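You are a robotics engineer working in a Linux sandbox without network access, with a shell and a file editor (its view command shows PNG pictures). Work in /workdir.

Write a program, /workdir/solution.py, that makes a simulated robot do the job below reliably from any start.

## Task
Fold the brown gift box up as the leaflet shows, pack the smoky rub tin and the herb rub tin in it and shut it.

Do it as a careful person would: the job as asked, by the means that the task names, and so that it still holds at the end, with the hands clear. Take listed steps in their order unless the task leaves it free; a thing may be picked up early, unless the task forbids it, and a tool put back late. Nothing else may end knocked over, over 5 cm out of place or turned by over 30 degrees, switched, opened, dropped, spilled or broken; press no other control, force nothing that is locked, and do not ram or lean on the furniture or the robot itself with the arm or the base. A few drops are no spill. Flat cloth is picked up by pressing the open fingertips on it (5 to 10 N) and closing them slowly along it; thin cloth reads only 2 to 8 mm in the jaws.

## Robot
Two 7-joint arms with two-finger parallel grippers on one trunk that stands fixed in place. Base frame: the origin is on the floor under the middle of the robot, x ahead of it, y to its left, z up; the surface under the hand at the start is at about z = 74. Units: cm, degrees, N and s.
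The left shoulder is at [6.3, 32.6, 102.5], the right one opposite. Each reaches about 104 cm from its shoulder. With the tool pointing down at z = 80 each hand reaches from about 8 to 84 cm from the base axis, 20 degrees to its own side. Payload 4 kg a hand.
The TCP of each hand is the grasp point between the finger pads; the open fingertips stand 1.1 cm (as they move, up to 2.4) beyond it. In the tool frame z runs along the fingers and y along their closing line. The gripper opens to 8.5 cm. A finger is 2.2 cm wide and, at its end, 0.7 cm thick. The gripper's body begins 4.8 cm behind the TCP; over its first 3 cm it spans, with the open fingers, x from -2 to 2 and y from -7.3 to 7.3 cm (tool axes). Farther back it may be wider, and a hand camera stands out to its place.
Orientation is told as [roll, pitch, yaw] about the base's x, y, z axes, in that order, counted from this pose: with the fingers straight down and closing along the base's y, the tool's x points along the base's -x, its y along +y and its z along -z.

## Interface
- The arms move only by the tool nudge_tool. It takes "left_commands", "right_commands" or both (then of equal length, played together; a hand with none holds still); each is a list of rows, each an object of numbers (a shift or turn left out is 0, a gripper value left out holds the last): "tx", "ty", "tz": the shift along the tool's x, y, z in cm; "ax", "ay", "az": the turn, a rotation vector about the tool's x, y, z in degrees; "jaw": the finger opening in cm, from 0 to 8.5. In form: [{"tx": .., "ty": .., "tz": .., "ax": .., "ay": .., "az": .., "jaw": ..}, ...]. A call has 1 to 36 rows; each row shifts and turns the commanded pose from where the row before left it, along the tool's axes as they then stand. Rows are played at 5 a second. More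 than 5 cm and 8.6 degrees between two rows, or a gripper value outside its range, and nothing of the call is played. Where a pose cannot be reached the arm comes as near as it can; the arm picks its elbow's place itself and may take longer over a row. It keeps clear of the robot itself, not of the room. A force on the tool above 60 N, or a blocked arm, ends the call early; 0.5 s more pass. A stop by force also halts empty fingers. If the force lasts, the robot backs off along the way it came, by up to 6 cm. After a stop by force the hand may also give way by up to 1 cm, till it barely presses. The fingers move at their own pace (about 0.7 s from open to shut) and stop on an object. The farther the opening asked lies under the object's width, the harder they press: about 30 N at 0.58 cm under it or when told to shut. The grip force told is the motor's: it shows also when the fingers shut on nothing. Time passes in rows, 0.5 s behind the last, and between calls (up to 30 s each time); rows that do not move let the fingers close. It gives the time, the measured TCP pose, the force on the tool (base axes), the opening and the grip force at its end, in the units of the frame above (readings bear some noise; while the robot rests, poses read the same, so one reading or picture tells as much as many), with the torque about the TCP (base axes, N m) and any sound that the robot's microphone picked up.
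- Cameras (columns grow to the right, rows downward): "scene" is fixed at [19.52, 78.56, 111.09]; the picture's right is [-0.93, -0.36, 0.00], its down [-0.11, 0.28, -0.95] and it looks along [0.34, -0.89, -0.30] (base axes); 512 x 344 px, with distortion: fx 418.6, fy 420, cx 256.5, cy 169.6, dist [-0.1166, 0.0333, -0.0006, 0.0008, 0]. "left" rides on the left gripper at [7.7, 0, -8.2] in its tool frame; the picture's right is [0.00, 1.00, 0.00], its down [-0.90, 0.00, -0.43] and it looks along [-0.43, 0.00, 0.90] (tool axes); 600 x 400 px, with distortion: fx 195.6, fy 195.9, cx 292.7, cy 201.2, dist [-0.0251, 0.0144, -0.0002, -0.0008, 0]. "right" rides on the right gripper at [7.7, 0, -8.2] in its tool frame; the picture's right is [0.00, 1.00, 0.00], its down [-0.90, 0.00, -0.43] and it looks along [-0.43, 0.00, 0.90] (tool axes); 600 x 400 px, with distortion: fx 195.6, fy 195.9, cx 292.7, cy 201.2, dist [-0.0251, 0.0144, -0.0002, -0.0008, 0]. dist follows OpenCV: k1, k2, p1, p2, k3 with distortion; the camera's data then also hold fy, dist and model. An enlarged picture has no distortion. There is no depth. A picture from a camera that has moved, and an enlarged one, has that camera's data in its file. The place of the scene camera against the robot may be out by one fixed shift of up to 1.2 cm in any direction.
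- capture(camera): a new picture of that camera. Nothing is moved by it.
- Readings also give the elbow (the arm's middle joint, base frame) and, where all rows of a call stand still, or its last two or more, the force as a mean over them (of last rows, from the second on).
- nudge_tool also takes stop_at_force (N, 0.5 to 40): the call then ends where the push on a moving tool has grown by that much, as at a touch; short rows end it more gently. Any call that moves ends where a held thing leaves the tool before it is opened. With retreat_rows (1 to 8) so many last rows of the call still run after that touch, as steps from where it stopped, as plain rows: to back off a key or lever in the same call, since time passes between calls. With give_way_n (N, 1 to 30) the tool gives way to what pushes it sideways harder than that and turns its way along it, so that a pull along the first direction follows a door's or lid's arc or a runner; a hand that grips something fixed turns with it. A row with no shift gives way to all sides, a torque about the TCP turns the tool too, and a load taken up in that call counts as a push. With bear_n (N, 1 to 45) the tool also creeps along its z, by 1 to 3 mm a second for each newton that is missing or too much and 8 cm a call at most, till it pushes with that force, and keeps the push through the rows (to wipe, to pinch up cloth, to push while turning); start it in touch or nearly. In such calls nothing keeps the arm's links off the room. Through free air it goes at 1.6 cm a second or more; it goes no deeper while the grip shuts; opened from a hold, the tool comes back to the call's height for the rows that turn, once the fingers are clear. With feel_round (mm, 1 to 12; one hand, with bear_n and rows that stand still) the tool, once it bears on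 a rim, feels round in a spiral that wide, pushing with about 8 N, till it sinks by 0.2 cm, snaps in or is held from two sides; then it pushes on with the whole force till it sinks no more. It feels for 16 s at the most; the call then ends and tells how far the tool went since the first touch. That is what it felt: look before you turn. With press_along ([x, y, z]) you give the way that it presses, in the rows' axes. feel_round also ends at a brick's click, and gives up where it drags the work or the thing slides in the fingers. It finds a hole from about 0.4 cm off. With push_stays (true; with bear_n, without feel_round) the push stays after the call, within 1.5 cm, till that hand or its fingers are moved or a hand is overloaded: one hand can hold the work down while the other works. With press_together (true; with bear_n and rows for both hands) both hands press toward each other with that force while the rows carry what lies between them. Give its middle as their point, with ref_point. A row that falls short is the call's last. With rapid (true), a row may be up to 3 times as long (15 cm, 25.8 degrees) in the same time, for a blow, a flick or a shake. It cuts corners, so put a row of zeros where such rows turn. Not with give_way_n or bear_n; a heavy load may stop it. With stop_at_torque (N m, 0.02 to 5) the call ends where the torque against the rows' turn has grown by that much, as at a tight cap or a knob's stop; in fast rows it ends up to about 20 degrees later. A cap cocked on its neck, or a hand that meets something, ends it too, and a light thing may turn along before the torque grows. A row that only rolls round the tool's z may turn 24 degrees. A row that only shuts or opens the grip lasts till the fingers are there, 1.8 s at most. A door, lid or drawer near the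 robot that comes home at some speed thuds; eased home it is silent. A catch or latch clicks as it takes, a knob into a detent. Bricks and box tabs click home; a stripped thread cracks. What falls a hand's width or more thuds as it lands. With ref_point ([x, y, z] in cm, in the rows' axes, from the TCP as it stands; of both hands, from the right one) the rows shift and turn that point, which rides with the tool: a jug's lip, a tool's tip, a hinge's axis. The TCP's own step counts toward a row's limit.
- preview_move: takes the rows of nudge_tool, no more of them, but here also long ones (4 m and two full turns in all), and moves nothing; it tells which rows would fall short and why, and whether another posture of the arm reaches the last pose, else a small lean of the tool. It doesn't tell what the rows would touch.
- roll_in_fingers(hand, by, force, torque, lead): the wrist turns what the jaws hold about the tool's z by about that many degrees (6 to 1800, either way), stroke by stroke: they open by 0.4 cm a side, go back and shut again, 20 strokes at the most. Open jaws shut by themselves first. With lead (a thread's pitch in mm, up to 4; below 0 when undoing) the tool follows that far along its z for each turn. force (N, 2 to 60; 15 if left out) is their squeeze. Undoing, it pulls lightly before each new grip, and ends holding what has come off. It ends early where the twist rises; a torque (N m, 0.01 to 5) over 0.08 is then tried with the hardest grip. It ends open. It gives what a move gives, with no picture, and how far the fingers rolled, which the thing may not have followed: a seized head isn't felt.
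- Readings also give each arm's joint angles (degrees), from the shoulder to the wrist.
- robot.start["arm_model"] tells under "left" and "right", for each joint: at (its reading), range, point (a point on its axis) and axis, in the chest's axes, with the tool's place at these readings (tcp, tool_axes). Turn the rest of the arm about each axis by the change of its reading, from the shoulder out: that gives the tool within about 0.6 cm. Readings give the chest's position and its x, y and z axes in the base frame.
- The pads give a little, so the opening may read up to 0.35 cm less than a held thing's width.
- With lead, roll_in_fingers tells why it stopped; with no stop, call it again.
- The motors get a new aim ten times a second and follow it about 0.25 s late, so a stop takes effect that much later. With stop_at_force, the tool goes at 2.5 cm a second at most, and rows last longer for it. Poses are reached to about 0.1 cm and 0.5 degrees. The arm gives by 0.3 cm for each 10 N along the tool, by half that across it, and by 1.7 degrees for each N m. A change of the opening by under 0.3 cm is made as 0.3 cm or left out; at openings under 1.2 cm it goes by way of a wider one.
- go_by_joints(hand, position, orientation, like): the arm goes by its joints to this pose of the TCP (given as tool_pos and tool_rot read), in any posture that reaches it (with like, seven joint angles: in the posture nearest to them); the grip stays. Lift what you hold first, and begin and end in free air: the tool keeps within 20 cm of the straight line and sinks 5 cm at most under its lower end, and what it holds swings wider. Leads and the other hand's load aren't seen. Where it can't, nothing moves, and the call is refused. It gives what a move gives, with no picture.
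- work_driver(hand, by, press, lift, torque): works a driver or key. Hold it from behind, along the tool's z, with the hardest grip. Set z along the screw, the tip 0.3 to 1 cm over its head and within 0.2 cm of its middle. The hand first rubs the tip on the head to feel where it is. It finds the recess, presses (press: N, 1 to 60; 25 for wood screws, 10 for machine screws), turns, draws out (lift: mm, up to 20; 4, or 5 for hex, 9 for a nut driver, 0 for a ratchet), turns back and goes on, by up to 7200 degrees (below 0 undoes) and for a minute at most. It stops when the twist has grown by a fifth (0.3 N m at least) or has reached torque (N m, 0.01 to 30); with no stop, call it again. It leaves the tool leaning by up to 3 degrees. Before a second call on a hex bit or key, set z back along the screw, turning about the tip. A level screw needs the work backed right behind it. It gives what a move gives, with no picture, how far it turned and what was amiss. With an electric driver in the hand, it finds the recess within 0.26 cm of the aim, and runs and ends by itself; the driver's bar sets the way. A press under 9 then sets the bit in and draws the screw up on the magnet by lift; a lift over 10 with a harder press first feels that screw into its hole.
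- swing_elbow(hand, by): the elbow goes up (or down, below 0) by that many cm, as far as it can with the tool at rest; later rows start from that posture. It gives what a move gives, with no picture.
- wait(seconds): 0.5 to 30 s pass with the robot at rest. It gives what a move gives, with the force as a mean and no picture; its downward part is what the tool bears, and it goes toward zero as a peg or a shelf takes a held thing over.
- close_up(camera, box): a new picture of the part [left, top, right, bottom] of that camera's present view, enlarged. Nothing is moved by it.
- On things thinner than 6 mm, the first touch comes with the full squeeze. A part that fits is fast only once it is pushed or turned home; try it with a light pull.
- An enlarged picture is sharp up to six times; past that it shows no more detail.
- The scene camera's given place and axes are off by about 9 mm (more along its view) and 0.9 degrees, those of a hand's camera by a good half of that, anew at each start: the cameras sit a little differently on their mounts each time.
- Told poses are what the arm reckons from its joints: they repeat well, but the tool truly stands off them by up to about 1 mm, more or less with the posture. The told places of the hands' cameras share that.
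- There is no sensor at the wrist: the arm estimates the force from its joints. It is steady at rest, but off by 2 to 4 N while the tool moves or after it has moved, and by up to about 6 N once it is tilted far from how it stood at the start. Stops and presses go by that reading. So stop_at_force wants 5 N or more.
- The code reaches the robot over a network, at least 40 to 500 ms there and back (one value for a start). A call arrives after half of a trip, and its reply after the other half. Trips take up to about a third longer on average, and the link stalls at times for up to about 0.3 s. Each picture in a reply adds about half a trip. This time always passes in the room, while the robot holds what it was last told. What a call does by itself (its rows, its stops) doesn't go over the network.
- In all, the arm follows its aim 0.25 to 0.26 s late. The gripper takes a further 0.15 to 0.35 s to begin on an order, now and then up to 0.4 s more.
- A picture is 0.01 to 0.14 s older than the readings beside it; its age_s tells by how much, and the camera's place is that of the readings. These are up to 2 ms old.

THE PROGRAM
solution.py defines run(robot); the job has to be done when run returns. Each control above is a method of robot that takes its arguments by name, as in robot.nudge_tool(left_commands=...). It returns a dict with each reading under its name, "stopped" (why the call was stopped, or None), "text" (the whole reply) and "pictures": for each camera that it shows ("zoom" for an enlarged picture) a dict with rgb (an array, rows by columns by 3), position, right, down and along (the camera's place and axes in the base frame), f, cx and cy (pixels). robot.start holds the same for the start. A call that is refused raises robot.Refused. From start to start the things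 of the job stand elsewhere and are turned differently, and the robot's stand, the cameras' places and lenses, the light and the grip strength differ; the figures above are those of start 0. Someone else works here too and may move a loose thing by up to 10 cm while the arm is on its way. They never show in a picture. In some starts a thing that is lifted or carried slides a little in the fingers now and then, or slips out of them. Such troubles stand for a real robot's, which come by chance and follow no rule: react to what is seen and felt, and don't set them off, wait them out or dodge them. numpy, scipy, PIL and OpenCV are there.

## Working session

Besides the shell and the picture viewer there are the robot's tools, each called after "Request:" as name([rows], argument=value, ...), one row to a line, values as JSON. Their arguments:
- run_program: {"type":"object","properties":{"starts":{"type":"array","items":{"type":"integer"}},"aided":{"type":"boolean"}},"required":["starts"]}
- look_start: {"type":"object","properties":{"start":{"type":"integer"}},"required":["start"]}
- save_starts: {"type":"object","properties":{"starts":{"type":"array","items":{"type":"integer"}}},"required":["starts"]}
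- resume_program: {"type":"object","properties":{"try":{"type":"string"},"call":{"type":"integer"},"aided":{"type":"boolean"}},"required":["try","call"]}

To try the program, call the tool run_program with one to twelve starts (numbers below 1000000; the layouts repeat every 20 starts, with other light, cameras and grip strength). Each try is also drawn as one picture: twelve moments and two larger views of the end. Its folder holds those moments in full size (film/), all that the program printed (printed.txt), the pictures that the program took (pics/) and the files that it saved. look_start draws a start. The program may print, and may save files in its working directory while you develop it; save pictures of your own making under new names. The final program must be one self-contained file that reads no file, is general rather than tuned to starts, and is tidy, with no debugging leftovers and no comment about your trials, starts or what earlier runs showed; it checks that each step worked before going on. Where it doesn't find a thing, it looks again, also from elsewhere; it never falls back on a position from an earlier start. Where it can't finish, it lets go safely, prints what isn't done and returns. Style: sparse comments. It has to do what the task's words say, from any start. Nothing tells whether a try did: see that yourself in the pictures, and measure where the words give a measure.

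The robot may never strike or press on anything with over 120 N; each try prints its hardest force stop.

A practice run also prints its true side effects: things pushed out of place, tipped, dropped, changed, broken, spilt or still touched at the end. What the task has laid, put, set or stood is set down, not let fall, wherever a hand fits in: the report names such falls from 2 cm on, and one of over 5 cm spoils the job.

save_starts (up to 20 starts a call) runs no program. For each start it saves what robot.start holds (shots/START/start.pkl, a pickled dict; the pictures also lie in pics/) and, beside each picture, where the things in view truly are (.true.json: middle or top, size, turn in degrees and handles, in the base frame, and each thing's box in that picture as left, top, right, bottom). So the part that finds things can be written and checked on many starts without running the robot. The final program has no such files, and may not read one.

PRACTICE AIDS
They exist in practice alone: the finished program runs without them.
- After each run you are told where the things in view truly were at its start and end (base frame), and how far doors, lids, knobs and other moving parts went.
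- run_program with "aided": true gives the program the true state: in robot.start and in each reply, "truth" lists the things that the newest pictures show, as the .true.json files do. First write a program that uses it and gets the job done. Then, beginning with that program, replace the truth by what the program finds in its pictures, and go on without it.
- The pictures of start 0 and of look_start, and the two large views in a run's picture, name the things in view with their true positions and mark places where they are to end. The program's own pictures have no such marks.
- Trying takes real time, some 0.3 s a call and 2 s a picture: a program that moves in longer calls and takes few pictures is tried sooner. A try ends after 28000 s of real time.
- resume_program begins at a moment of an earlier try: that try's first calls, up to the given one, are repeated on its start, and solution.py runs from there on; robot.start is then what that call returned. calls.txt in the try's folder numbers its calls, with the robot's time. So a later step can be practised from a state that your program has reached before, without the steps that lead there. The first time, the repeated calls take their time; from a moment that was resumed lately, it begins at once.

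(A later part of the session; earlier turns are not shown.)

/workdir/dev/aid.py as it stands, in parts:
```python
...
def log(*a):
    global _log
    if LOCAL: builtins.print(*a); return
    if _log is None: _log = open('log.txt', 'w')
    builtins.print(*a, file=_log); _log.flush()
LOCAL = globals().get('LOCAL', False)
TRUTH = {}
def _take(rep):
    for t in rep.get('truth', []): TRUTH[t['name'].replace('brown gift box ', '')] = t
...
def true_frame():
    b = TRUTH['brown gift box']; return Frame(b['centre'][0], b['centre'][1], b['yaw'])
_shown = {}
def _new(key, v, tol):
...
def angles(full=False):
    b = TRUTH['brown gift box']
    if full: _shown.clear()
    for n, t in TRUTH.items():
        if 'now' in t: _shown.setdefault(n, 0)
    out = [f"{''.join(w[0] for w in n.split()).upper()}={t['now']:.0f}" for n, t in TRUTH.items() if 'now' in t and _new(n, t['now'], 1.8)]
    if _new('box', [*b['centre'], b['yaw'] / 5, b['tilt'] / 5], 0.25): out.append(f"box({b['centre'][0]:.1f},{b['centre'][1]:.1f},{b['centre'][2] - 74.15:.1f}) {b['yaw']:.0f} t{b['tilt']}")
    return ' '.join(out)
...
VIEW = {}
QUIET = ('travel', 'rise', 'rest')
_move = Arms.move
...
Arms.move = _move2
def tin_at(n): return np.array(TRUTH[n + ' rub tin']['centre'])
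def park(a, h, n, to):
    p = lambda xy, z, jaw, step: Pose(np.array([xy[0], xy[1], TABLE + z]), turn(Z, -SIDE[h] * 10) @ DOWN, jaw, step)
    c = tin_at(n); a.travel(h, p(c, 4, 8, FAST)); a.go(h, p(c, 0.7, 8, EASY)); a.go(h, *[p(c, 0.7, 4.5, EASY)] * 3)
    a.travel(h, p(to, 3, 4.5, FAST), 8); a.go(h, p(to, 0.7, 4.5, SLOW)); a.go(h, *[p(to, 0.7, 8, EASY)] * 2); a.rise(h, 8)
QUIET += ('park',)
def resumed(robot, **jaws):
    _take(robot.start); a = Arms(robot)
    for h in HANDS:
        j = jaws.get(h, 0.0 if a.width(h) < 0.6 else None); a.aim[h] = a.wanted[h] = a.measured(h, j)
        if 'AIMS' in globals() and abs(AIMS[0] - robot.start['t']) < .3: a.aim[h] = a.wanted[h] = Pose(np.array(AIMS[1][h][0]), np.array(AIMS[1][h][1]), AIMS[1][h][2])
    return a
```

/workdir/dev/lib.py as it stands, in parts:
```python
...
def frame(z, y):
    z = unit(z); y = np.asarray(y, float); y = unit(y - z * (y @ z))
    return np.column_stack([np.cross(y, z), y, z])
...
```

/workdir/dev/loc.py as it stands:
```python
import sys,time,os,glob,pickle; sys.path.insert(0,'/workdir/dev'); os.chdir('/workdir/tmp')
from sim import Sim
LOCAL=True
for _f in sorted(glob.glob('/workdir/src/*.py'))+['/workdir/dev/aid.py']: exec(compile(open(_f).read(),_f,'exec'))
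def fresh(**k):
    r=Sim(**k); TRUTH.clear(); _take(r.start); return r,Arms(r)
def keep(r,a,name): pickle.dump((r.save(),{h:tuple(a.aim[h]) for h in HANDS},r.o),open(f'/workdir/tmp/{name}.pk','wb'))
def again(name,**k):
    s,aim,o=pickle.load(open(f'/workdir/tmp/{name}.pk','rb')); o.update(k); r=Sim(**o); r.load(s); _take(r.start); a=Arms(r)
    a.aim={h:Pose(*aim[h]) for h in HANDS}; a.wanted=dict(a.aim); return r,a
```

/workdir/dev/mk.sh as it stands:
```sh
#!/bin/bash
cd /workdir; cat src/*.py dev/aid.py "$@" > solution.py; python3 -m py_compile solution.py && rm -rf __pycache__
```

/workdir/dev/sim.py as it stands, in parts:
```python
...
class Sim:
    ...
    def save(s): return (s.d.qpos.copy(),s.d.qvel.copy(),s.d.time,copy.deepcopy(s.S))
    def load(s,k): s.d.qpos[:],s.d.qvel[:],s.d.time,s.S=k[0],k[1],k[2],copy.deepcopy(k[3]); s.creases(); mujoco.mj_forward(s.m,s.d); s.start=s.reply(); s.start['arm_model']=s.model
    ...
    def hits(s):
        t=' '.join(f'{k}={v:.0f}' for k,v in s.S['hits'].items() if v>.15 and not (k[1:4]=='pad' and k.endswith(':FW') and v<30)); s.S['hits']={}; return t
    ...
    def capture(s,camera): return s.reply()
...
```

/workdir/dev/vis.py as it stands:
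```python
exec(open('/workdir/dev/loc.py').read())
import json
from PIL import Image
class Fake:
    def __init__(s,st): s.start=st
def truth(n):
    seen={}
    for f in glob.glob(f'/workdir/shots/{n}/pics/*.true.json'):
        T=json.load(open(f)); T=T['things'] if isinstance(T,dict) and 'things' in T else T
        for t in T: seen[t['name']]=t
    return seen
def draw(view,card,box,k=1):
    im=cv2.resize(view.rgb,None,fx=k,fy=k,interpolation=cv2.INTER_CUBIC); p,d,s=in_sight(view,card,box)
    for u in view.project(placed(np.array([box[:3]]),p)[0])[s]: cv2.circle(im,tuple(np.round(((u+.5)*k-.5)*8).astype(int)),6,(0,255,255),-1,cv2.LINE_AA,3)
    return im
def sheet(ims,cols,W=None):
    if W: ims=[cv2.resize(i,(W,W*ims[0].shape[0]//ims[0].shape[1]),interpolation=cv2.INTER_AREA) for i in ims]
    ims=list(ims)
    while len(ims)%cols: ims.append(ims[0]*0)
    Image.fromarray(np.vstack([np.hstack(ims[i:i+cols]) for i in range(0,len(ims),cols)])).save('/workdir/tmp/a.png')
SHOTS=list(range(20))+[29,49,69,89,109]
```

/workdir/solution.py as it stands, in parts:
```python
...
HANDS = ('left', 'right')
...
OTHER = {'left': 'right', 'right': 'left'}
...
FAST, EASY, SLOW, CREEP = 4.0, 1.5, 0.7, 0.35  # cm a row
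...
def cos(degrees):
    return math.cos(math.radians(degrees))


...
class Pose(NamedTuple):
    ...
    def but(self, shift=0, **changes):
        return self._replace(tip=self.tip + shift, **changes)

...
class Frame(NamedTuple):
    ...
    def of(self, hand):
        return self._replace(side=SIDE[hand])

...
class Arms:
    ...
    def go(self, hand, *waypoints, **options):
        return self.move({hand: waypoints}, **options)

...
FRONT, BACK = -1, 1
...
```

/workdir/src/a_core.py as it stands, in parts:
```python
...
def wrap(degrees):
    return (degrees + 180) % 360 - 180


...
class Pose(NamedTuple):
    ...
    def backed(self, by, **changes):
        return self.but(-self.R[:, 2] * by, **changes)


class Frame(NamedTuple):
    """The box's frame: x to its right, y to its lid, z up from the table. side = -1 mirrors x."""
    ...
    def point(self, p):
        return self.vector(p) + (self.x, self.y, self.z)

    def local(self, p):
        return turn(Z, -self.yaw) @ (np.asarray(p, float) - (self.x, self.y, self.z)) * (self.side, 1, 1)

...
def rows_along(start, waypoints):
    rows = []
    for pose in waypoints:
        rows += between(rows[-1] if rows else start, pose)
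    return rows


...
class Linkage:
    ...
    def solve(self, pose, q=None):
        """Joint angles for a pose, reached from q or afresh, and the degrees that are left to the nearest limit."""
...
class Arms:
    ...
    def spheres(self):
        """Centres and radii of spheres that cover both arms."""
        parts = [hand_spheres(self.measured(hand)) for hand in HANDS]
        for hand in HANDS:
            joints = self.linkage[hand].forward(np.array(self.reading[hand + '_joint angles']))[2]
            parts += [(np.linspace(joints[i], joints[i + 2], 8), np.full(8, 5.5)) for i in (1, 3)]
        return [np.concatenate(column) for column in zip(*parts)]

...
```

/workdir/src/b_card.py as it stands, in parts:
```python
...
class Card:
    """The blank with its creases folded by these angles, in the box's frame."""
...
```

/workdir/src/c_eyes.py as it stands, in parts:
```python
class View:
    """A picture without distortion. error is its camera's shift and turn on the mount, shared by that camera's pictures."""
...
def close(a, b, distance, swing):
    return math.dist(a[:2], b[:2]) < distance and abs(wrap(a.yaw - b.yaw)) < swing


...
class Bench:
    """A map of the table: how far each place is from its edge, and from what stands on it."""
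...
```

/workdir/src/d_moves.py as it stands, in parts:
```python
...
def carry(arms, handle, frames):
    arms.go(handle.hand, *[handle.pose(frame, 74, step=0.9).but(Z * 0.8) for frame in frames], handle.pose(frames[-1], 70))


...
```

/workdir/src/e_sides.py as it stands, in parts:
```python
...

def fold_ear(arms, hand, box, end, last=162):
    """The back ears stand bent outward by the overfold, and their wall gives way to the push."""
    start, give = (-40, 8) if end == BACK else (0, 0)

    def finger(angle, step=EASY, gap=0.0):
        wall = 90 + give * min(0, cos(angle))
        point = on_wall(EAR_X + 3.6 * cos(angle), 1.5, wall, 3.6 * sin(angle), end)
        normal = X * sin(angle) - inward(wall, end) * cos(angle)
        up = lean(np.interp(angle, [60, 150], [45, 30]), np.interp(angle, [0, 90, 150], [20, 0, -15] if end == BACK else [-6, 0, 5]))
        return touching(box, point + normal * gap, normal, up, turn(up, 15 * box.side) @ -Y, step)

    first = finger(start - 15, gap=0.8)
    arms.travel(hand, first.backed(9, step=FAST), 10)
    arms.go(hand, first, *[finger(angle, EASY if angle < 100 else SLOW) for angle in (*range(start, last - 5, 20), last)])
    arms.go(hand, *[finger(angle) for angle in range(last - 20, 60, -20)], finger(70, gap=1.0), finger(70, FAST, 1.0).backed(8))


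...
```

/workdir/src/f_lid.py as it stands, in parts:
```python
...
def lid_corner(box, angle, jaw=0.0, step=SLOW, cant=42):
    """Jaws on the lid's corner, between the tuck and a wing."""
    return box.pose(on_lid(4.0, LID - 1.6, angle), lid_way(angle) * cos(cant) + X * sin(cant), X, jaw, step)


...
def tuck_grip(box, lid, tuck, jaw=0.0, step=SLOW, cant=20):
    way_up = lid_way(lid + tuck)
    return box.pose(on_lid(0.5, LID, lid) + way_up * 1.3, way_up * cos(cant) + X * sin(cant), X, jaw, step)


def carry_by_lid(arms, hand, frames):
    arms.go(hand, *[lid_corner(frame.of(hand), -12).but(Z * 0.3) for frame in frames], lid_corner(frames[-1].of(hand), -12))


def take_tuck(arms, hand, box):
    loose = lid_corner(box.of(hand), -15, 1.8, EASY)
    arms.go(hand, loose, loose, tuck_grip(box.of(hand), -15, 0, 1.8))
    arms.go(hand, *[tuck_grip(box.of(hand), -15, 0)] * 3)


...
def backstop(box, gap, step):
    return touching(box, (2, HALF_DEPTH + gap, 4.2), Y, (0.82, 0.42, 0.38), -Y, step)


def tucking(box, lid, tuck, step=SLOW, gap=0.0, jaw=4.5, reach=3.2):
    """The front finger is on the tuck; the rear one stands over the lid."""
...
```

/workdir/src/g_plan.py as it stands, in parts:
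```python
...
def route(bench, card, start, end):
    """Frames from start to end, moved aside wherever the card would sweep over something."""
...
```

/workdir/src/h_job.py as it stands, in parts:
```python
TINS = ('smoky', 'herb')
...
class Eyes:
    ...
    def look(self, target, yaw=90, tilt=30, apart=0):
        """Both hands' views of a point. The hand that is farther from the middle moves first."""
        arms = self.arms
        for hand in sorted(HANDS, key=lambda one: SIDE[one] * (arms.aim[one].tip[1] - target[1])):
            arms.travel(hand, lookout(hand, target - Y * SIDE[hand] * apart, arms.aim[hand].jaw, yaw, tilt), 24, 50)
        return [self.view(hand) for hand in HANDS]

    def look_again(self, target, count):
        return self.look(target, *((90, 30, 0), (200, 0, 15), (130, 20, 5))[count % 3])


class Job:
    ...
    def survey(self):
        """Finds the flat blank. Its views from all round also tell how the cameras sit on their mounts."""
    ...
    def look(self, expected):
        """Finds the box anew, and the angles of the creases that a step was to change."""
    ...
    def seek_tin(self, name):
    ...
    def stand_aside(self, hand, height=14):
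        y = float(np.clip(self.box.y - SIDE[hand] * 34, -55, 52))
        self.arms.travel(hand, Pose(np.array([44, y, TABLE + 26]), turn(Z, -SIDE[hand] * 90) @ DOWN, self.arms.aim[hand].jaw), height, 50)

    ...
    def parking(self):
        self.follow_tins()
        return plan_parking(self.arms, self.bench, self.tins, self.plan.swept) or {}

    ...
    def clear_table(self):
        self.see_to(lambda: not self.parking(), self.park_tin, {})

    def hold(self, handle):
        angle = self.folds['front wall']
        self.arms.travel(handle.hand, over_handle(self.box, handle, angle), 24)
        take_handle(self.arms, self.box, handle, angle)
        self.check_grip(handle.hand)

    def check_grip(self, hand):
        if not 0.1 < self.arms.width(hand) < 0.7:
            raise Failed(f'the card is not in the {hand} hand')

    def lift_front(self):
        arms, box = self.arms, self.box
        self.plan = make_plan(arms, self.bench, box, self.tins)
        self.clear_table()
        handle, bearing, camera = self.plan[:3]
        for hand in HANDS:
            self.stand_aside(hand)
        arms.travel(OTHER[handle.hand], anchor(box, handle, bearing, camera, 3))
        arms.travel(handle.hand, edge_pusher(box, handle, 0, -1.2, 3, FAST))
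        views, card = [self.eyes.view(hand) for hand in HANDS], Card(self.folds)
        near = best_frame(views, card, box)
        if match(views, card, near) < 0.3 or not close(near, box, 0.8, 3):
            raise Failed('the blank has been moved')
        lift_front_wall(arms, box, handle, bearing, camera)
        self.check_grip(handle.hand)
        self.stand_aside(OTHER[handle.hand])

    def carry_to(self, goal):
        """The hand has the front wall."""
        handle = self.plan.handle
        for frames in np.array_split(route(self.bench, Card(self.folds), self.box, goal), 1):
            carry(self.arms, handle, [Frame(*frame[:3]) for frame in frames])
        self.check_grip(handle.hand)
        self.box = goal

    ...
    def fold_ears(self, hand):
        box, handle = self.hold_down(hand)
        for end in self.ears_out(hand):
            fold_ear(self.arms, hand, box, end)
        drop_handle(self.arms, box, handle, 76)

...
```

```bash
cd /workdir; python3 - <<'E'
p='src/h_job.py'; s=open(p).read()
s=s.replace('''        arms, box = self.arms, self.box
        self.plan = make_plan(arms, self.bench, box, self.tins)
        self.clear_table()
        handle, bearing, camera = self.plan[:3]
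''','''        arms, first = self.arms, self.box
        self.plan = make_plan(arms, self.bench, first, self.tins)
        self.clear_table()
        box, (handle, bearing, camera) = self.box, self.plan[:3]
''')
s=s.replace("if match(views, card, near) < 0.3 or not close(near, box, 0.8, 3):","if match(views, card, near) < 0.3 or not close(near, box, 0.8, 3) or not close(first, box, 2, 5):")
s=s.replace('''        for frames in np.array_split(route(self.bench, Card(self.folds), self.box, goal), 1):
            carry(self.arms, handle, [Frame(*frame[:3]) for frame in frames])
''','''        carry(self.arms, handle, route(self.bench, Card(self.folds), self.box, goal))
''')
s=s.replace('''        self.check_grip(handle.hand)
        self.stand_aside(OTHER[handle.hand])

''','''        self.check_grip(handle.hand)
        self.folds['front wall'] = 70
        self.stand_aside(OTHER[handle.hand])

''')
open(p,'w').write(s)
p='dev/aid.py'; s=open(p).read()
i=s.index("def tin_at(n)")
s=s[:i].replace("QUIET = ('travel', 'rise', 'rest')","QUIET = ('travel', 'rise', 'move_tin')")+'''def tin_at(n): return np.array(TRUTH[n + ' rub tin']['centre'])
import pickle as _pickle
def true_folds(): return {n.replace('tuck flap', 'tuck').replace('lid wing', 'wing'): t['now'] for n, t in TRUTH.items() if 'now' in t}
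def short(n): return ''.join(w[0] for w in n.split()).upper()
def record(kind, **data):
    if not LOCAL:
        with open('rec.pk', 'ab') as out: _pickle.dump((kind, data), out)
def key(views): return [tuple(np.round(v.told_place, 2)) for v in views]
OVERRIDE = False
_view = Eyes.view
def _view2(self, hand, reply=None):
    reply = reply or self.arms.robot.capture(camera=hand); _take(reply); v = _view(self, hand, reply)
    record('view', key=key([v])[0], hand=hand, spheres=v.spheres, t=reply['t'], truth=dict(TRUTH), error=v.error.copy(), fresh=[t['name'] for t in reply.get('truth', [])])
    return v
Eyes.view = _view2
def state(job):
    p = job.plan
    return dict(t=job.arms.reading['t'], box=tuple(job.box), folds=job.folds, tins=job.tins, locked=job.locked, errors=job.eyes.errors,
                plan=p and (tuple(p.handle), p.bearing, p.camera, tuple(p.back), tuple(p.sides), tuple(p.closing), p.closer, p.swept[::7].astype(np.float16)),
                bench=(job.bench.inside.astype(np.float16), job.bench.clear.astype(np.float16)), aim={h: tuple(job.arms.aim[h]) for h in HANDS})
def compare(job, tag, names=()):
    if 'brown gift box' not in TRUTH: return log(tag, f"{job.arms.reading['t']:.0f}s", np.round(job.box[:3], 1), *[f'{short(n)}={job.folds[n]:.0f}' for n in names])
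    T, F = true_frame(), true_folds(); d = T.local(job.box.point((0, 0, 0)))
    wrong = [n for n in F if abs(job.folds.get(n, 0) - F[n]) > 7]
    bad = max(abs(d[0]), abs(d[1])) > 0.35 or abs(wrap(job.box.yaw - T.yaw)) > 2 or any(n in names for n in wrong)
    log(f"== {tag} {job.arms.reading['t']:.0f}s err {d[0]:.2f} {d[1]:.2f} {wrap(job.box.yaw - T.yaw):.1f}", *[f'{short(n)}={job.folds.get(n, 0):.0f}/{F[n]:.0f}' for n in wrong], 'BAD' * bool(bad))
    if OVERRIDE and bad: job.box = T; job.folds = {**job.folds, **F}
_look = Job.look
def _look2(self, expected):
    try: _look(self, expected)
    except Failed:
        if not OVERRIDE: raise
        log('LOOK FAILED'); self.box = true_frame(); self.folds = {**self.folds, **true_folds()}
    compare(self, f'look q{_locate2.q:.2f} {_locate2.t:.0f}cpu', expected); record('state', **state(self))
Job.look = _look2
_locate = locate
def _locate2(views, box, before, expected):
    t = _time.process_time(); out = _locate(views, box, before, expected); _locate2.q, _locate2.t = out[2], _time.process_time() - t
    record('locate', views=key(views), box=tuple(box), before=dict(before), expected=dict(expected), out=(tuple(out[0]), dict(out[1]), out[2]))
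    return out
_locate2.q = _locate2.t = 0
locate = _locate2
_survey = Job.survey
def _survey2(self):
    _take(self.arms.robot.start); _survey(self); compare(self, f'survey {len(self.views)}'); log('   errors', *[np.round(e, 2) for e in self.eyes.errors.values()])
Job.survey = _survey2
_plan = make_plan
def make_plan(*a):
    p = _plan(*a); log('   plan', p.handle.hand, int(p.handle.camera[0]), p.bearing, p.camera, *[np.round(f[:3]).astype(int) for f in p[3:6]], p.closer); return p
_find = find_tin
def find_tin(views, name, *a):
    p = _find(views, name, *a)
    if name + ' rub tin' in TRUTH:
        d = None if p is None else np.round(p[:2] - tin_at(name)[:2], 1)
        if p is None or np.abs(d).max() > 0.25: log('   tin', name, len(views), d, np.round(tin_at(name), 1))
    return p
def print(*a): log('PRINT', *a); builtins.print(*a)
_run = run
def run(robot):
    try: _run(robot)
    except Exception:
        import traceback; log(traceback.format_exc()); raise
    if TRUTH: log('END', angles(True))
'''
s=s.replace("    b = TRUTH['brown gift box']\n    if full","    if 'brown gift box' not in TRUTH: return ''\n    b = TRUTH['brown gift box']\n    if full")
open(p,'w').write(s)
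E
cat > dev/fake.py <<'E'
"""Runs the whole job in the local model, with the truth for eyes."""
exec(open('/workdir/dev/vis.py').read())
def setup(n, **kw):
    global BENCH
    st=pickle.load(open(f'/workdir/shots/{n}/start.pkl','rb')); a=Arms(Fake(st)); T=truth(n); b=T['brown gift box']; b=Frame(*b['centre'][:2],b['yaw'])
    BENCH=Bench([View(st['pictures'][h],np.zeros(6),a.spheres()) for h in HANDS],b)
    TRUTH.clear(); r=Sim(box=b[:3],tins=[T[k+' rub tin']['centre'][:2] for k in TINS],**kw); _take(r.start); return r
class Blind:
    def sees(s,p): return [False]
Eyes.view=lambda s,h,r=None:Blind()
def _sv(s):
    s.box=true_frame(); s.bench=BENCH; t=s.box.point((0,5,0)); s.eyes.look_again(t,1); s.eyes.look(t)
Job.survey=_sv
locate=lambda v,b,be,ex:(true_frame(),true_folds(),1)
find_tin=lambda v,name,*a:tin_at(name)+(0,0,1.2)
best_frame=lambda v,c,b,*a:true_frame()
match=lambda *a:1
def _lk(s,ex):
    _look(s,ex); log('== look',s.arms.reading['t'],s.arms.robot.hits()); STATES.append((state(s),s.arms.robot.save(),s.arms.robot.o))
STATES=[]; Job.look=_lk
if __name__=='__main__' and len(sys.argv)>1:
    n=int(sys.argv[1]); r=setup(n); run(r); pickle.dump(STATES,open(f'/workdir/tmp/full{n}.pk','wb'))
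E
(timeout 560 python3 dev/fake.py 17 > tmp/f17.txt 2>&1 &) ; time timeout 560 python3 dev/fake.py 4 > tmp/f4.txt 2>&1; cut -c1-200 tmp/f4.txt
```

```text
   plan right -1 -30 1 [ 44  -4 348] [ 48  -2 270] [ 46 -21 315] right
taketin1 25s box(45.7,-3.9,0.0) -39 t0 L:F0,0,0 w7.94 R:F0,0,0 w8.45  | 
taketin2 27s  L:w5.04  | Lpad:SRT=11
settin1 32s   | Lpad:SRT=16
settin2 34s  L:w7.94  | Lpad:SRT=16
settin3 35s   | 
== look 41.0 
liftfronwall1 54s  L:F0,1,38 w0.57 e1.6 R:w3.86  | Lpad:floor=12 Rpad:table=2
liftfronwall2 56s  L:e1.6 R:F-16,-23,6 w4.22 e1.0  | Rpad:table=8 Lpad:floor=19
liftfronwall3 60s FW=5 box(45.9,-3.6,0.0) -38 t0 L:e1.6 R:F1,2,3 w3.89  | Rpad:table=7 Lpad:floor=18
liftfronwall4 63s FW=59 L:e1.6  | Rpad:table=2 Lpad:floor=13
liftfronwall5 65s FW=78 L:e1.6  | Lpad:floor=13
liftfronwall6 67s FW=82 L:e1.6 R:w0.27  | Lpad:floor=13
liftfronwall7 69s box(45.8,-3.9,0.0) -39 t0 L:F0,0,-1 w0.70  | Lpad:floor=12
carr1 76s FW=69 box(44.1,-3.9,0.0) -12 t0 L:w0.33  | 
over1 81s  L:w0.75  | 
drophand1 82s FW=66 R:w2.83  | 
drophand2 84s  L:w0.54  | 
== look 90.2 
takehand1 102s  L:w0.21 R:w3.87  | 
takehand2 104s FW=76 R:w0.25  | 
clamlid1 109s FW=36 BW=-2 box(44.1,-4.0,5.6) -12 t8 L:w7.94  | 
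clamlid2 111s   | 
clamlid3 113s FW=29 BW=5 L=11 box(44.1,-3.9,5.0) -12 t1 L:w0.26  | Lpad:lid=7 Lpad2:TF=11 Lpad:TF=4
foldbackwall1 115s FW=83 BW=28 L=15 box(44.0,-4.1,0.2) -12 t2  | Lpad:lid=8 Lpad:TF=4 Lpad2:TF=9
foldbackwall2 119s FW=81 BW=77 L=12 box(44.0,-4.0,0.0) -12 t0  | Lpad:lid=13 Lpad:TF=4 Lpad2:TF=10 Lpad2:lid=1
foldbackwall3 122s FW=60 BW=130 L=-32 L:F0,0,7  | Lpad:lid=14 Lpad2:lid=6 Lpad:TF=1 Lpad2:TF=10
foldbackwall4 125s BW=174 L=-77 RBE=-90 LBE=-90 L:F-1,-4,22 e1.0  | Lpad:lid=8 Lpad2:lid=8 Lpad2:TF=9
foldbackwall5 130s FW=76 BW=91 L=-23 RBE=-43 LBE=-43 L:F0,-1,-1  | Lpad:lid=6 Lpad2:lid=8 Lpad2:TF=8
foldbackwall6 131s BW=99 L=-36 L:w2.83  | Lpad:lid=5 Lpad2:lid=7 Lpad2:TF=7
foldbackwall7 133s BW=96  | 
drophand1 134s FW=59 box(44.1,-3.8,0.0) -12 t0 R:w2.82  | 
drophand2 135s   | 
== look 143.4 
takehand1 155s  R:w3.87  | 
takehand2 157s FW=76 R:w0.25  | 
carr1 162s FW=70 box(48.0,-2.0,0.0) -90 t0  | 
drophand1 163s FW=59 R:w2.82  | 
drophand2 164s   | 
== look 169.5 
takehand1 182s  R:w3.87  | 
takehand2 183s FW=76 R:w0.25  | 
holddown1 184s FW=90 R:F-1,1,11  | 
foldear1 193s BW=146 L=-59 RBE=-58 LBE=-30 LLW=25 box(47.9,-2.9,0.0) -90 t0 L:F6,24,13 w0.56 e1.1 R:F-9,-17,1 e0.7  | Rpad2:FW=33 Lpad:LBE=48 Rcoupler:lid=6 Rdriver:lid=3 Rcoupler:RLW=4 Lpad:BW=14 Lpa
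foldear2 196s BW=93 L=-38 RBE=-43 LBE=-10 LLW=8 box(48.2,-2.3,0.0) -90 t0 L:F0,0,0 w0.42 q7=169 R:F-1,0,2  | Lpad:BW=12 Rdriver:lid=2 Rcoupler:lid=7 Rcoupler:RLW=5 Lbase:LLW=17 Lpalm:LLW=17 Lfollower:
foldear3 203s BW=96 LFE=158 L:w0.76  | L-LIMIT7=173 Lpad:LFE=3
foldear4 205s LFE=88 L:q7=174  | Lpad:LFE=2 L-LIMIT7=174
drophand1 206s FW=61 L:w0.30 q7=174 R:w2.82  | 
drophand2 208s  L:w0.11 q7=174  | 
== look 218.2 
takehand1 230s  L:w0.61 R:w3.87  | 
takehand2 232s FW=76 L:w0.39 R:w0.25  | 
holddown1 233s FW=90 R:F-1,1,11  | 
foldear1 242s BW=81 LBE=156 box(48.5,-2.4,0.0) -90 t0 L:w0.24 R:F1,-1,3  | Lpad:LBE=7
foldear2 244s BW=92 LBE=93 L:w0.59  | Lpad:LBE=2
drophand1 246s FW=60 LBE=87 L:w0.73 R:w2.82  | 
drophand2 247s  L:w0.16  | 
== look 258.1 
takehand1 270s  L:w3.87  | 
takehand2 272s FW=76 L:w0.25  | 
holddown1 273s FW=90 L:F-1,-1,11  | 
foldear1 286s BW=80 RBE=158 box(48.7,-2.2,0.0) -89 t0 L:F1,1,2 R:w0.14  | Rcoupler:RLW=5 Rdriver:RLW=0 Rpad:RBE=3
foldear2 288s BW=92 RBE=91 R:w0.77  | Rpad:RBE=2
foldear3 296s RFE=157 RBE=87  | Rpad:RFE=2
foldear4 298s RFE=88 R:w0.54  | Rpad:RFE=2
drophand1 300s FW=61 L:w2.82 R:w0.09  | 
drophand2 301s  R:w0.37  | 
== look 310.6 
takehand1 323s  L:w3.87 R:w0.73  | 
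takehand2 324s FW=76 L:w0.25  | 
holddown1 326s FW=90 L:F-1,-1,11  | 
raisside1 329s FW=78 LOW=7 box(48.7,-1.9,1.7) -89 t9 L:F0,0,0 R:w0.09  | 
raisside2 331s box(48.7,-1.6,1.2) -88 t7 R:w0.70  | Rpad2:RIW=1
raisside3 333s FW=89 ROW=11 RWT=7 RIW=6 LOW=0 box(48.8,-2.1,0.0) -89 t0 L:F1,1,7  | Rpad2:RIW=3
raisside4 336s ROW=90 RWT=-0 RIW=-0 RFE=91 RBE=90 R:w0.25  | Rpad2:RIW=1 Rpad:RIW=2 Rpad:RWT=3 Rpad:ROW=4
raisside5 339s ROW=87 RWT=5 RIW=4  | Rpad:ROW=6 Rpad:RWT=4 Rpad:RIW=2
rollinnewall1 342s ROW=90 RWT=70 RIW=24 L:F0,1,2 R:w4.62  | Rpad:RIW=2 Rpad:ROW=2
rollinnewall2 345s ROW=87 RWT=79 RIW=74 R:w3.12  | Rpad:RIW=2 Rpad:ROW=3
lockinnewall1 346s RWT=77 RIW=83 R:w2.60  | Rpad:ROW=1 Rpad:RIW=2 Rpad2:ROW=1
lockinnewall2 349s ROW=89 RWT=63 RIW=116 LOW=3 box(48.8,-2.5,0.6) -90 t4 R:F-1,1,-6 w0.92  | Rpad2:ROW=9 Rpad:RIW=5 Rpad:ROW=13 Rpad2:RIW=16
lockinnewall3 351s RWT=81 RIW=100 LOW=-0 box(48.7,-2.2,0.0) -90 t0 R:F1,0,22 e0.9  | Rpad:ROW=13 Rpad2:ROW=15 Rpad:RIW=8 Rpad2:RIW=13
lockinnewall4 352s RWT=102 RIW=79 R:e1.0 click | Rpad:ROW=8 Rpad2:ROW=15 Rpad:RIW=8 Rpad2:RIW=13
lockinnewall5 353s RWT=99 RIW=82 R:F1,0,28 e1.2  | Rpad:ROW=8 Rpad2:ROW=13 Rpad:RIW=7 Rpad2:RIW=14 Rpad:floor=9
lockinnewall6 355s RWT=90 RIW=88 R:F0,0,0 w2.74  | Rpad:floor=9 Rpad:ROW=9 Rpad2:ROW=15 Rpad:RIW=7 Rpad2:RIW=19
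lockinnewall7 357s  R:w2.86  | 
drophand1 358s FW=83 L:w2.82  | 
drophand2 360s   | 
== look 369.5 
takehand1 382s  R:w3.87  | 
takehand2 383s  R:w0.25  | 
holddown1 384s FW=90 R:F-1,1,11  | 
raisside1 388s FW=87 box(48.8,-2.5,1.6) -90 t10 L:w0.13 R:F0,0,0  | 
raisside2 389s box(48.8,-2.6,1.4) -90 t8 L:w0.77  | 
raisside3 391s FW=89 LOW=12 LWT=7 LIW=6 box(48.9,-2.4,0.0) -90 t0 L:w0.19 R:F1,-2,7  | Lpad2:LIW=3
raisside4 393s LOW=90 LWT=0 LIW=0 LFE=90 LBE=90 L:w0.63 q7=172  | L-LIMIT7=172 Lpad2:LIW=3 Lpad:LIW=2 Lpad:LWT=1 Lpad:LOW=3
raisside5 397s LOW=86 LWT=4 LIW=3 L:w0.77  | Lpad:LOW=3 Lpad:LWT=1 Lpad:LIW=2
rollinnewall1 400s LOW=90 LWT=81 LIW=11 L:w4.63 R:F0,-1,2  | Lpad:LIW=2 Lpad:LOW=3
rollinnewall2 403s LWT=100 LIW=51 L:w3.12  | Lpad:LIW=2 Lpad:LOW=7
lockinnewall1 404s LIW=60 L:w2.59  | Lpad:LIW=2
lockinnewall2 407s LWT=82 LIW=97 box(48.8,-2.0,0.6) -90 t4 L:F-1,-1,-6 w0.96  | Lpad:LOW=12 Lpad:LIW=6 Lpad2:LOW=11 Lpad2:LIW=17
lockinnewall3 409s LWT=102 LIW=79 box(48.8,-2.3,0.0) -90 t0 L:F1,0,21 e0.9 click | Lpad:LOW=12 Lpad2:LOW=18 Lpad:LIW=8 Lpad2:LIW=17
lockinnewall4 410s  L:e1.0  | Lpad:LOW=8 Lpad2:LOW=13 Lpad:LIW=8 Lpad2:LIW=13
lockinnewall5 411s LWT=100 LIW=81 L:F1,0,28 e1.2  | Lpad:LOW=8 Lpad2:LOW=13 Lpad:LIW=7 Lpad2:LIW=14 Lpad:floor=8
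lockinnewall6 413s LWT=92 LIW=86 L:F0,0,0 w2.74  | Lpad:floor=9 Lpad:LOW=7 Lpad2:LOW=18 Lpad:LIW=7 Lpad2:LIW=21
lockinnewall7 415s  L:w2.86  | 
drophand1 416s FW=84 R:w2.82  | 
drophand2 417s   | 
== look 427.4 
taketin1 434s  L:w7.94  | 
taketin2 436s  L:w5.04  | Lpad:SRT=11
settin1 443s box(48.5,-3.2,0.0) -96 t0  | Lpad:SRT=17 Lcoupler:LLW=3 Lfollower:LIW=0 Lspring:LIW=6 Lcoupler:lid=1 Lcoupler:LWT=2
settin2 444s BW=86 L:w5.58  | Lcoupler:lid=3 Lcoupler:LWT=4 Lspring:LIW=4 Lpad:SRT=11
settin3 446s   | Lcoupler:lid=1 Lcoupler:LWT=2 Lspring:LIW=3
== look 451.6 
taketin1 459s  R:w7.94 q4=137  | 
taketin2 460s  R:w5.04  | Rpad:HRT=11
settin1 467s   | Rpad:HRT=16 Rcoupler:RWT=1
settin2 468s  R:w5.60  | Rcoupler:RWT=3 Rpad:HRT=16
settin3 470s BW=88  | Rcoupler:RWT=2
== look 475.2 
takelid1 484s L=-33 L:w3.04  | Lspring:TF=0
takelid2 486s BW=91 L=-13 L:w0.27  | Lspring:TF=1 Lpad:lid=6 Lpad2:TF=6 Lpad2:lid=11 Lpad:TF=2
foldwing1 497s RLW=164 R:w0.64  | Lpad:lid=9 Lpad2:lid=16 Lpad:TF=5 Lpad2:TF=11 Rfollower:RLW=3 Rpad:RLW=5
foldwing2 499s RLW=94 R:w0.75  | Lpad:lid=9 Lpad2:lid=13 Lpad:TF=4 Lpad2:TF=9 Rpad:RLW=3
droplid1 500s L=-25 L:w2.81  | Lpad:lid=5 Lpad2:lid=10 Lpad:TF=2 Lpad2:TF=6 Lspring:TF=0
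droplid2 502s L=-37 R:w0.59  | Lspring:TF=0 Lpad2:TF=0 Lpad:TF=0
== look 507.7 
takelid1 516s L=-35 R:w3.04  | Rspring:TF=1
takelid2 518s L=-13 R:w0.27  | Rspring:TF=2 Rpad:lid=6 Rpad2:lid=11 Rpad:TF=2 Rpad2:TF=6
foldwing1 526s LLW=165 box(48.8,-3.2,0.0) -97 t0 L:w0.26  | Rpad:lid=10 Rpad2:lid=16 Rpad:TF=4 Rpad2:TF=10 Lpad:LLW=3
foldwing2 528s LLW=93 L:w0.09  | Rpad:lid=8 Rpad2:lid=13 Rpad:TF=4 Rpad2:TF=9 Lpad:LLW=3
droplid1 529s L=-25 R:w2.81  | Rpad:lid=6 Rpad2:lid=11 Rpad:TF=3 Rpad2:TF=7 Rspring:TF=0
droplid2 530s L=-37  | Rspring:TF=0 Rpad2:TF=0 Rpad:TF=0
== look 536.6 
takelid1 547s L=-35 L:w0.54 R:w3.04  | Rspring:TF=1
takelid2 549s L=-13 L:w0.80 R:w0.27  | Rspring:TF=2 Rpad:lid=6 Rpad2:TF=6 Rpad2:lid=11 Rpad:TF=2
carrbylid1 554s box(45.7,-20.4,0.2) -46 t2 L:w0.09  | Rpad:lid=9 Rpad2:lid=12 Rpad:TF=3 Rpad2:TF=8
droplid1 555s L=-25 box(45.8,-20.4,0.0) -47 t0 R:w2.81 q6=116  | R-LIMIT6=116 Rpad:lid=7 Rpad2:lid=11 Rpad:TF=3 Rpad2:TF=7 Rspring:TF=0
droplid2 557s L=-37 R:q6=116  | R-UNREACH=7 R-LIMIT6=116 Rspring:TF=0 Rpad2:TF=0 Rpad:TF=0
== look 562.1 R-UNREACH=8 R-LIMIT6=116
takelid1 569s L=-35 R:w3.04 q6=114 q7=175  | R-UNREACH=43 R-LIMIT6=115 R-LIMIT7=175 Rspring:TF=1
takelid2 571s L=-14 L:w0.54 R:w0.27 q6=114 q7=175  | R-UNREACH=39 R-LIMIT6=115 R-LIMIT7=175 Rspring:TF=1 Rpad:lid=7 Rpad2:TF=7 Rpad2:lid=12 Rpad:TF=3
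taketuck1 574s L=-24 box(45.8,-20.4,0.3) -47 t3 L:w0.21 R:w1.67 q6=114 q7=175  | R-UNREACH=37 R-LIMIT6=115 R-LIMIT7=175 Rpad:lid=8 Rpad2:lid=12 Rpad:TF=3 Rpad2:TF=7 Rspring:TF=0
taketuck2 576s L=-20 TF=2 L:w0.73 R:w0.24 q6=114 q7=175  | R-UNREACH=33 R-LIMIT6=115 R-LIMIT7=175 Rpad2:TF=13 Rpad:TF=7
bendtuck1 581s L=-24 TF=109 box(46.1,-20.0,0.0) -47 t0 L:w0.09 R:F3,2,12 q5=175 q7=173  | R-UNREACH=33 R-LIMIT6=115 R-LIMIT7=173 Rpad:TF=12 Rpad2:TF=15 R-LIMIT4=145 R-LIMIT5=175 Rpad:lid=2
bendtuck2 587s L=58 TF=25 box(46.0,-20.2,0.2) -48 t3 L:w0.37 R:F1,1,1 q5=175 q7=173  | R-UNREACH=19 R-LIMIT5=175 R-LIMIT7=173 Rpad:TF=13 Rpad2:TF=15
bendtuck3 590s L=27 TF=54 box(46.0,-20.4,0.0) -48 t0 L:w0.59 R:w2.83 q5=175 q7=173  | R-UNREACH=19 R-LIMIT5=175 R-LIMIT7=173 Rpad:TF=7 Rpad2:TF=12
bendtuck4 591s  L:w0.09 R:q5=175 q7=173  | R-UNREACH=13 R-LIMIT5=175 R-LIMIT7=173
== look 595.7 R-UNREACH=11 R-LIMIT5=175 R-LIMIT7=173
tuckin1 603s  L:w0.21  | 
tuckin2 610s L=52 TF=88 L:w0.61 R:w4.42  | Rpad:TF=2 Lpad:BW=15
tuckin3 612s L=57 TF=112 L:w0.74  | Rpad:TF=3 Lpad:BW=11
tuckin4 613s L=67 L:w0.59 R:q4=137  | Lpad:BW=13 Rpad:TF=4
tuckin5 616s L=92 TF=87  | Lpad:BW=5 Rpad:TF=3 Rpad:lid=2
tuckin6 618s  L:w0.73  | Rpad:lid=2
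tuckin7 619s  L:w0.37  | 
== look 628.7 
END FW=83 BW=91 L=91 TF=88 ROW=89 RWT=90 RIW=89 RFE=90 RBE=90 RLW=94 LOW=89 LWT=91 LIW=87 LFE=90 LBE=90 LLW=93 box(46.0,-20.4,0.0) -48 t0
real	2m13.425s
user	2m11.260s
sys	0m0.216s
```

```bash
cd /workdir; python3 - <<'E'
p='src/e_sides.py'; s=open(p).read()
s=s.replace('''def fold_ear(arms, hand, box, end, last=162):
    """The back ears stand bent outward by the overfold, and their wall gives way to the push."""
    start, give = (-40, 8) if end == BACK else (0, 0)

    def finger(angle, step=EASY, gap=0.0):
        wall = 90 + give * min(0, cos(angle))
''','''def fold_ear(arms, hand, box, end, back_wall, last=162):
    """The back ears stand bent outward by the overfold, and their wall gives way to the push."""
    start, stands, give = (-40, max(90, back_wall), 8) if end == BACK else (0, 90, 0)

    def finger(angle, step=EASY, gap=0.0):
        wall = np.interp(angle, [30, 90], [stands, 90]) + give * min(0, cos(angle))
''')
open(p,'w').write(s)
p='src/h_job.py'; s=open(p).read()
s=s.replace("fold_ear(self.arms, hand, box, end)","fold_ear(self.arms, hand, box, end, self.folds['back wall'])")
open(p,'w').write(s)
E
cat > tmp/v4.py <<'E'
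exec(open('/workdir/dev/vis.py').read())
st=pickle.load(open('/workdir/shots/17/start.pkl','rb'))
print(st['arm_model']['left']['range'], st['arm_model']['right']['range'])
class R(Fake):
    def capture(s,camera): return s.start
job=Job(R(st)); Arms.travel=lambda *a,**k:None
t=time.time(); job.survey(); print(job.box,time.time()-t); t=time.time()
for n in TINS: job.seek_tin(n)
print(job.tins,time.time()-t); t=time.time()
job.look({}); print(job.box,time.time()-t); t=time.time()
job.look(STANDING); print(job.box,job.folds,time.time()-t); t=time.time()
job.plan=make_plan(job.arms,job.bench,job.box,job.tins); print(time.time()-t); t=time.time(); print(job.parking(),time.time()-t)
print(len(pickle.dumps(state(job))))
E
python3 tmp/v4.py; grep -c . tmp/f17.txt; grep -E "PRINT|END|LIMIT|UNREACH|plan" tmp/f17.txt | cut -c1-170
```

```text
PRINT [[-175.0, 175.0], [-126.0, 126.0], [-175.0, 175.0], [2.0, 145.0], [-175.0, 175.0], [-117.0, 117.0], [-175.0, 175.0]] [[-175.0, 175.0], [-126.0, 126.0], [-175.0, 175.0], [2.0, 145.0], [-175.0, 175.0], [-117.0, 117.0], [-175.0, 175.0]]
[[-175.0, 175.0], [-126.0, 126.0], [-175.0, 175.0], [2.0, 145.0], [-175.0, 175.0], [-117.0, 117.0], [-175.0, 175.0]] [[-175.0, 175.0], [-126.0, 126.0], [-175.0, 175.0], [2.0, 145.0], [-175.0, 175.0], [-117.0, 117.0], [-175.0, 175.0]]
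survey 6 0s [ 44.1   5.2 -88.4]
   errors [-0.01 -0.28 -0.95  0.06  0.   -0.14] [ 0.01  0.52  0.45  0.1  -0.15 -0.53]
PRINT Frame(x=np.float64(44.070993525684216), y=np.float64(5.202946404075259), yaw=np.float64(-88.41687115419029), z=74.0, side=1) 9.291125535964966
Frame(x=np.float64(44.070993525684216), y=np.float64(5.202946404075259), yaw=np.float64(-88.41687115419029), z=74.0, side=1) 9.291125535964966
PRINT {'smoky': array([46.72, 32.2 , 76.4 ]), 'herb': array([ 39.6 , -22.52,  76.4 ])} 2.0633676052093506
{'smoky': array([46.72, 32.2 , 76.4 ]), 'herb': array([ 39.6 , -22.52,  76.4 ])} 2.0633676052093506
look q0.70 0cpu 0s [ 44.1   5.2 -88.4]
PRINT Frame(x=np.float64(44.072999608823174), y=np.float64(5.204278053348014), yaw=np.float64(-88.42114467335428), z=74.0, side=1) 0.14791345596313477
Frame(x=np.float64(44.072999608823174), y=np.float64(5.204278053348014), yaw=np.float64(-88.42114467335428), z=74.0, side=1) 0.14791345596313477
look q0.70 1cpu 0s [ 44.1   5.2 -88.4] FW=0 BW=2 L=-3 LBE=-1 RBE=-1
PRINT Frame(x=np.float64(44.075229602483354), y=np.float64(5.204781551425446), yaw=np.float64(-88.42873625268766), z=74.0, side=1) {'front wall': np.float64(0.09640036047193042), 'back wall': np.float64(1.7672828700141212), 'lid': np.float64(-2.512399425364182), 'left back ear': np.float64(-0.7359553688827486), 'right back ear': np.float64(-1.3719248052973183)} 1.1213011741638184
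Frame(x=np.float64(44.075229602483354), y=np.float64(5.204781551425446), yaw=np.float64(-88.42873625268766), z=74.0, side=1) {'front wall': np.float64(0.09640036047193042), 'back wall': np.float64(1.7672828700141212), 'lid': np.float64(-2.512399425364182), 'left back ear': np.float64(-0.7359553688827486), 'right back ear': np.float64(-1.3719248052973183)} 1.1213011741638184
   plan right -1 -60 1 [ 44  -4 348] [ 48  -2 270] [ 46 -21 315] right
PRINT 1.9923410415649414
1.9923410415649414
PRINT {'smoky': array([59., 32., 74.]), 'herb': array([ 59., -27.,  74.])} 0.1592857837677002
{'smoky': array([59., 32., 74.]), 'herb': array([ 59., -27.,  74.])} 0.1592857837677002
PRINT 263729
263729
170
   plan right -1 -60 1 [ 44  -4 348] [ 48  -2 270] [ 46 -21 315] right
foldear1 217s BW=146 L=-59 RBE=-58 RLW=-2 LBE=-30 LLW=25 box(48.0,-2.9,0.0) -90 t0 L:F6,24,13 w0.56 e1.1 R:F-8,-17,1 e0.6  | Rpad2:FW=32 Lfollower:LBE=2 Lpad:LBE=47 L-LIM
foldear2 219s BW=93 L=-38 RBE=-43 LBE=-10 LLW=8 box(48.2,-2.3,0.0) -90 t0 L:F0,0,0 q7=172 R:F-1,0,2  | Lpad:BW=12 Rdriver:lid=2 Rcoupler:lid=7 Rcoupler:RLW=5 Lbase:LLW=17
foldear3 226s BW=96 LFE=159  | L-LIMIT7=173 Lpad:LFE=4
foldear4 229s LFE=88 L:w0.33 q7=174  | Lpad:LFE=2 L-LIMIT7=173
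raisside4 417s LOW=90 LWT=0 LIW=0 LFE=90 LBE=90 L:w0.62 q7=172  | L-LIMIT7=172 Lpad2:LIW=2 Lpad:LIW=2 Lpad:LWT=3 Lpad:LOW=3
foldwing1 572s LLW=163 L:w0.74 q7=175  | Rpad:lid=10 Rpad2:lid=16 Rpad:TF=4 Rpad2:TF=10 L-LIMIT7=175 Lpad:LLW=4
foldwing2 574s LLW=93 L:w0.51 q7=173  | L-LIMIT7=173 Rpad:lid=8 Rpad2:lid=13 Rpad:TF=4 Rpad2:TF=9 Lpad:LLW=3
droplid1 606s L=-25 box(45.6,-20.2,0.0) -49 t0 R:w2.82 q6=116  | R-LIMIT6=116 Rpad:lid=5 Rpad2:lid=11 Rpad:TF=2 Rpad2:TF=6 Rspring:TF=0
droplid2 608s L=-37 L:w0.22 R:q6=116  | R-UNREACH=7 R-LIMIT6=116 Rspring:TF=0 Rpad2:TF=0 Rpad:TF=0
== look 614.1 R-UNREACH=8 R-LIMIT6=116
takelid1 621s L=-35 L:w0.11 R:w3.04 q6=117 q7=175  | R-UNREACH=41 R-LIMIT6=117 R-LIMIT7=175 Rspring:TF=0
takelid2 623s L=-14 R:w0.27 q6=117 q7=175  | R-UNREACH=37 R-LIMIT6=117 R-LIMIT7=175 Rspring:TF=1 Rpad:lid=6 Rpad2:lid=12 Rpad:TF=2 Rpad2:TF=6
taketuck1 626s L=-24 box(45.7,-20.1,0.3) -49 t3 L:w0.61 R:w1.67 q6=117 q7=175  | R-UNREACH=35 R-LIMIT6=117 R-LIMIT7=175 Rpad:lid=5 Rpad2:lid=11 Rpad:TF=2 Rpad2:TF=5 Rspri
taketuck2 628s L=-21 TF=2 L:w0.30 R:w0.24 q6=117 q7=175  | R-UNREACH=32 R-LIMIT6=117 R-LIMIT7=175 Rpad2:TF=12 Rpad:TF=6
bendtuck1 633s L=-23 TF=108 box(46.0,-19.7,0.0) -49 t0 R:F3,2,13 q5=172 q7=175  | R-UNREACH=31 R-LIMIT6=117 R-LIMIT7=175 Rpad:TF=12 Rpad2:TF=14 R-LIMIT4=144 Rpad:lid=6
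bendtuck2 639s L=58 TF=24 box(46.0,-19.9,0.3) -50 t3 L:w0.74 R:F1,1,1 q4=138 q5=172 q7=175  | R-UNREACH=19 R-LIMIT7=175 Rpad:lid=3 Rpad:TF=12 Rpad2:TF=15
bendtuck3 642s L=27 TF=53 box(45.9,-20.1,0.0) -51 t0 R:w2.83 q5=172 q7=175  | R-UNREACH=19 R-LIMIT7=175 Rpad:TF=9 Rpad2:TF=14
bendtuck4 643s  L:w0.22 R:q5=172 q7=175  | R-UNREACH=13 R-LIMIT7=175
== look 647.7 R-UNREACH=11 R-LIMIT7=175
END FW=83 BW=91 L=91 TF=88 ROW=89 RWT=90 RIW=89 RFE=90 RBE=90 RLW=94 LOW=89 LWT=91 LIW=87 LFE=90 LBE=90 LLW=93 box(45.9,-20.2,0.0) -50 t0
```

```bash
cd /workdir; python3 - <<'E'
p='src/f_lid.py'; s=open(p).read()
s=s.replace('''def carry_by_lid(arms, hand, frames):
    arms.go(hand, *[lid_corner(frame.of(hand), -12).but(Z * 0.3) for frame in frames], lid_corner(frames[-1].of(hand), -12))


def take_tuck(arms, hand, box):
    loose = lid_corner(box.of(hand), -15, 1.8, EASY)
    arms.go(hand, loose, loose, tuck_grip(box.of(hand), -15, 0, 1.8))
    arms.go(hand, *[tuck_grip(box.of(hand), -15, 0)] * 3)
''','''def over_tuck(box, lid):
    return tuck_grip(box, -15, 0, 5.0, FAST)._replace(tip=tuck_grip(box, lid, 0).tip).backed(6)


def take_tuck(arms, hand, box, lid):
    arms.go(hand, over_tuck(box.of(hand), lid).backed(-6, step=EASY), tuck_grip(box.of(hand), -15, 0, 2.5))
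    arms.go(hand, *[tuck_grip(box.of(hand), -15, 0)] * 3)


def carry_by_tuck(arms, hand, frames):
    arms.go(hand, *[tuck_grip(frame.of(hand), -15, 0).but(Z * 0.3) for frame in frames], tuck_grip(frames[-1].of(hand), -15, 0))
''')
open('tmp/f_lid_alt.py','w').write(s)
E
cat > tmp/c1.py <<'E'
exec(open('/workdir/dev/vis.py').read())
exec(open('/workdir/tmp/f_lid_alt.py').read())
st=pickle.load(open('/workdir/shots/17/start.pkl','rb')); a=Arms(Fake(st))
h='right'; o='left'
def room(hand,poses):
    q,least=None,(999,0)
    L=a.linkage[hand]
    for p in rows_along(poses[0],poses):
        q,r=L.solve(p,q); m=np.minimum(q-L.limits[:,0],L.limits[:,1]-q); m[3]=min(m[3],q[3]-20)
        least=min(least,(round(r),int(m.argmin())+1))
    return f'{least[0]:4d}q{least[1]}'
for yaw in (300,315,330):
  for x in (40,43,46):
    out=[]
    for y in (-15,-21,-27):
        f=Frame(x,y,yaw); b=f.of(h); t=f.of(o)
        out.append(' '.join([room(h,[lid_corner(b,-12,0,FAST)]),room(h,[over_tuck(b,-26),tuck_grip(b,-15,0,0,FAST),tuck_grip(b,-27,112,0,FAST),tuck_grip(b,20,55,0,FAST),tuck_grip(b,58,28,0,FAST),tuck_grip(b,28,52,3,FAST).backed(6)]),
          room(h,[tucking(t,26,55,FAST,2.5),tucking(t,55,116,FAST),tucking(t,67,113,FAST)]),room(o,[backstop(t,1.8,FAST).backed(5),backstop(t,0,FAST)])]))
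    builtins.print(yaw,x,' | '.join(out))
E
python3 tmp/c1.py
```

```text
300 40   33q6  -14q4  -35q7   -1q7 |   28q6   -7q4  -29q7    6q7 |   23q6    1q4   -6q4   12q7
300 43   29q6  -10q4  -25q7   -1q7 |   24q6   -3q4  -21q7    5q7 |   20q6    5q4   -2q7   11q7
300 46   24q6   -6q4  -15q7   -1q7 |   20q6    1q4  -12q7    5q7 |   15q6    7q6    3q7   10q7
315 40   21q6    2q4  -10q7   11q7 |   18q6   -2q2   -1q4   15q4 |   14q6   -2q2   -1q4   21q4
315 43   15q6    6q6    2q7   11q7 |   13q6   -2q2    4q4   20q4 |   10q6   -1q2    4q4   25q4
315 46   10q6    0q6   11q4   11q7 |    8q6   -1q2    9q4   19q7 |    5q6    0q2   10q4   27q7
330 40   10q6   -3q2    5q4   -3q4 |    9q6   -2q2    4q4    3q4 |    7q6    0q2    6q4   11q4
330 43    4q6   -2q2   10q4    2q4 |    3q6   -1q2    9q4    7q4 |    2q6    1q2   11q4   14q4
330 46   -3q6   -4q6   15q4    6q4 |   -3q6   -1q6   14q4   11q4 |   -4q6    1q6   16q4   18q4
```

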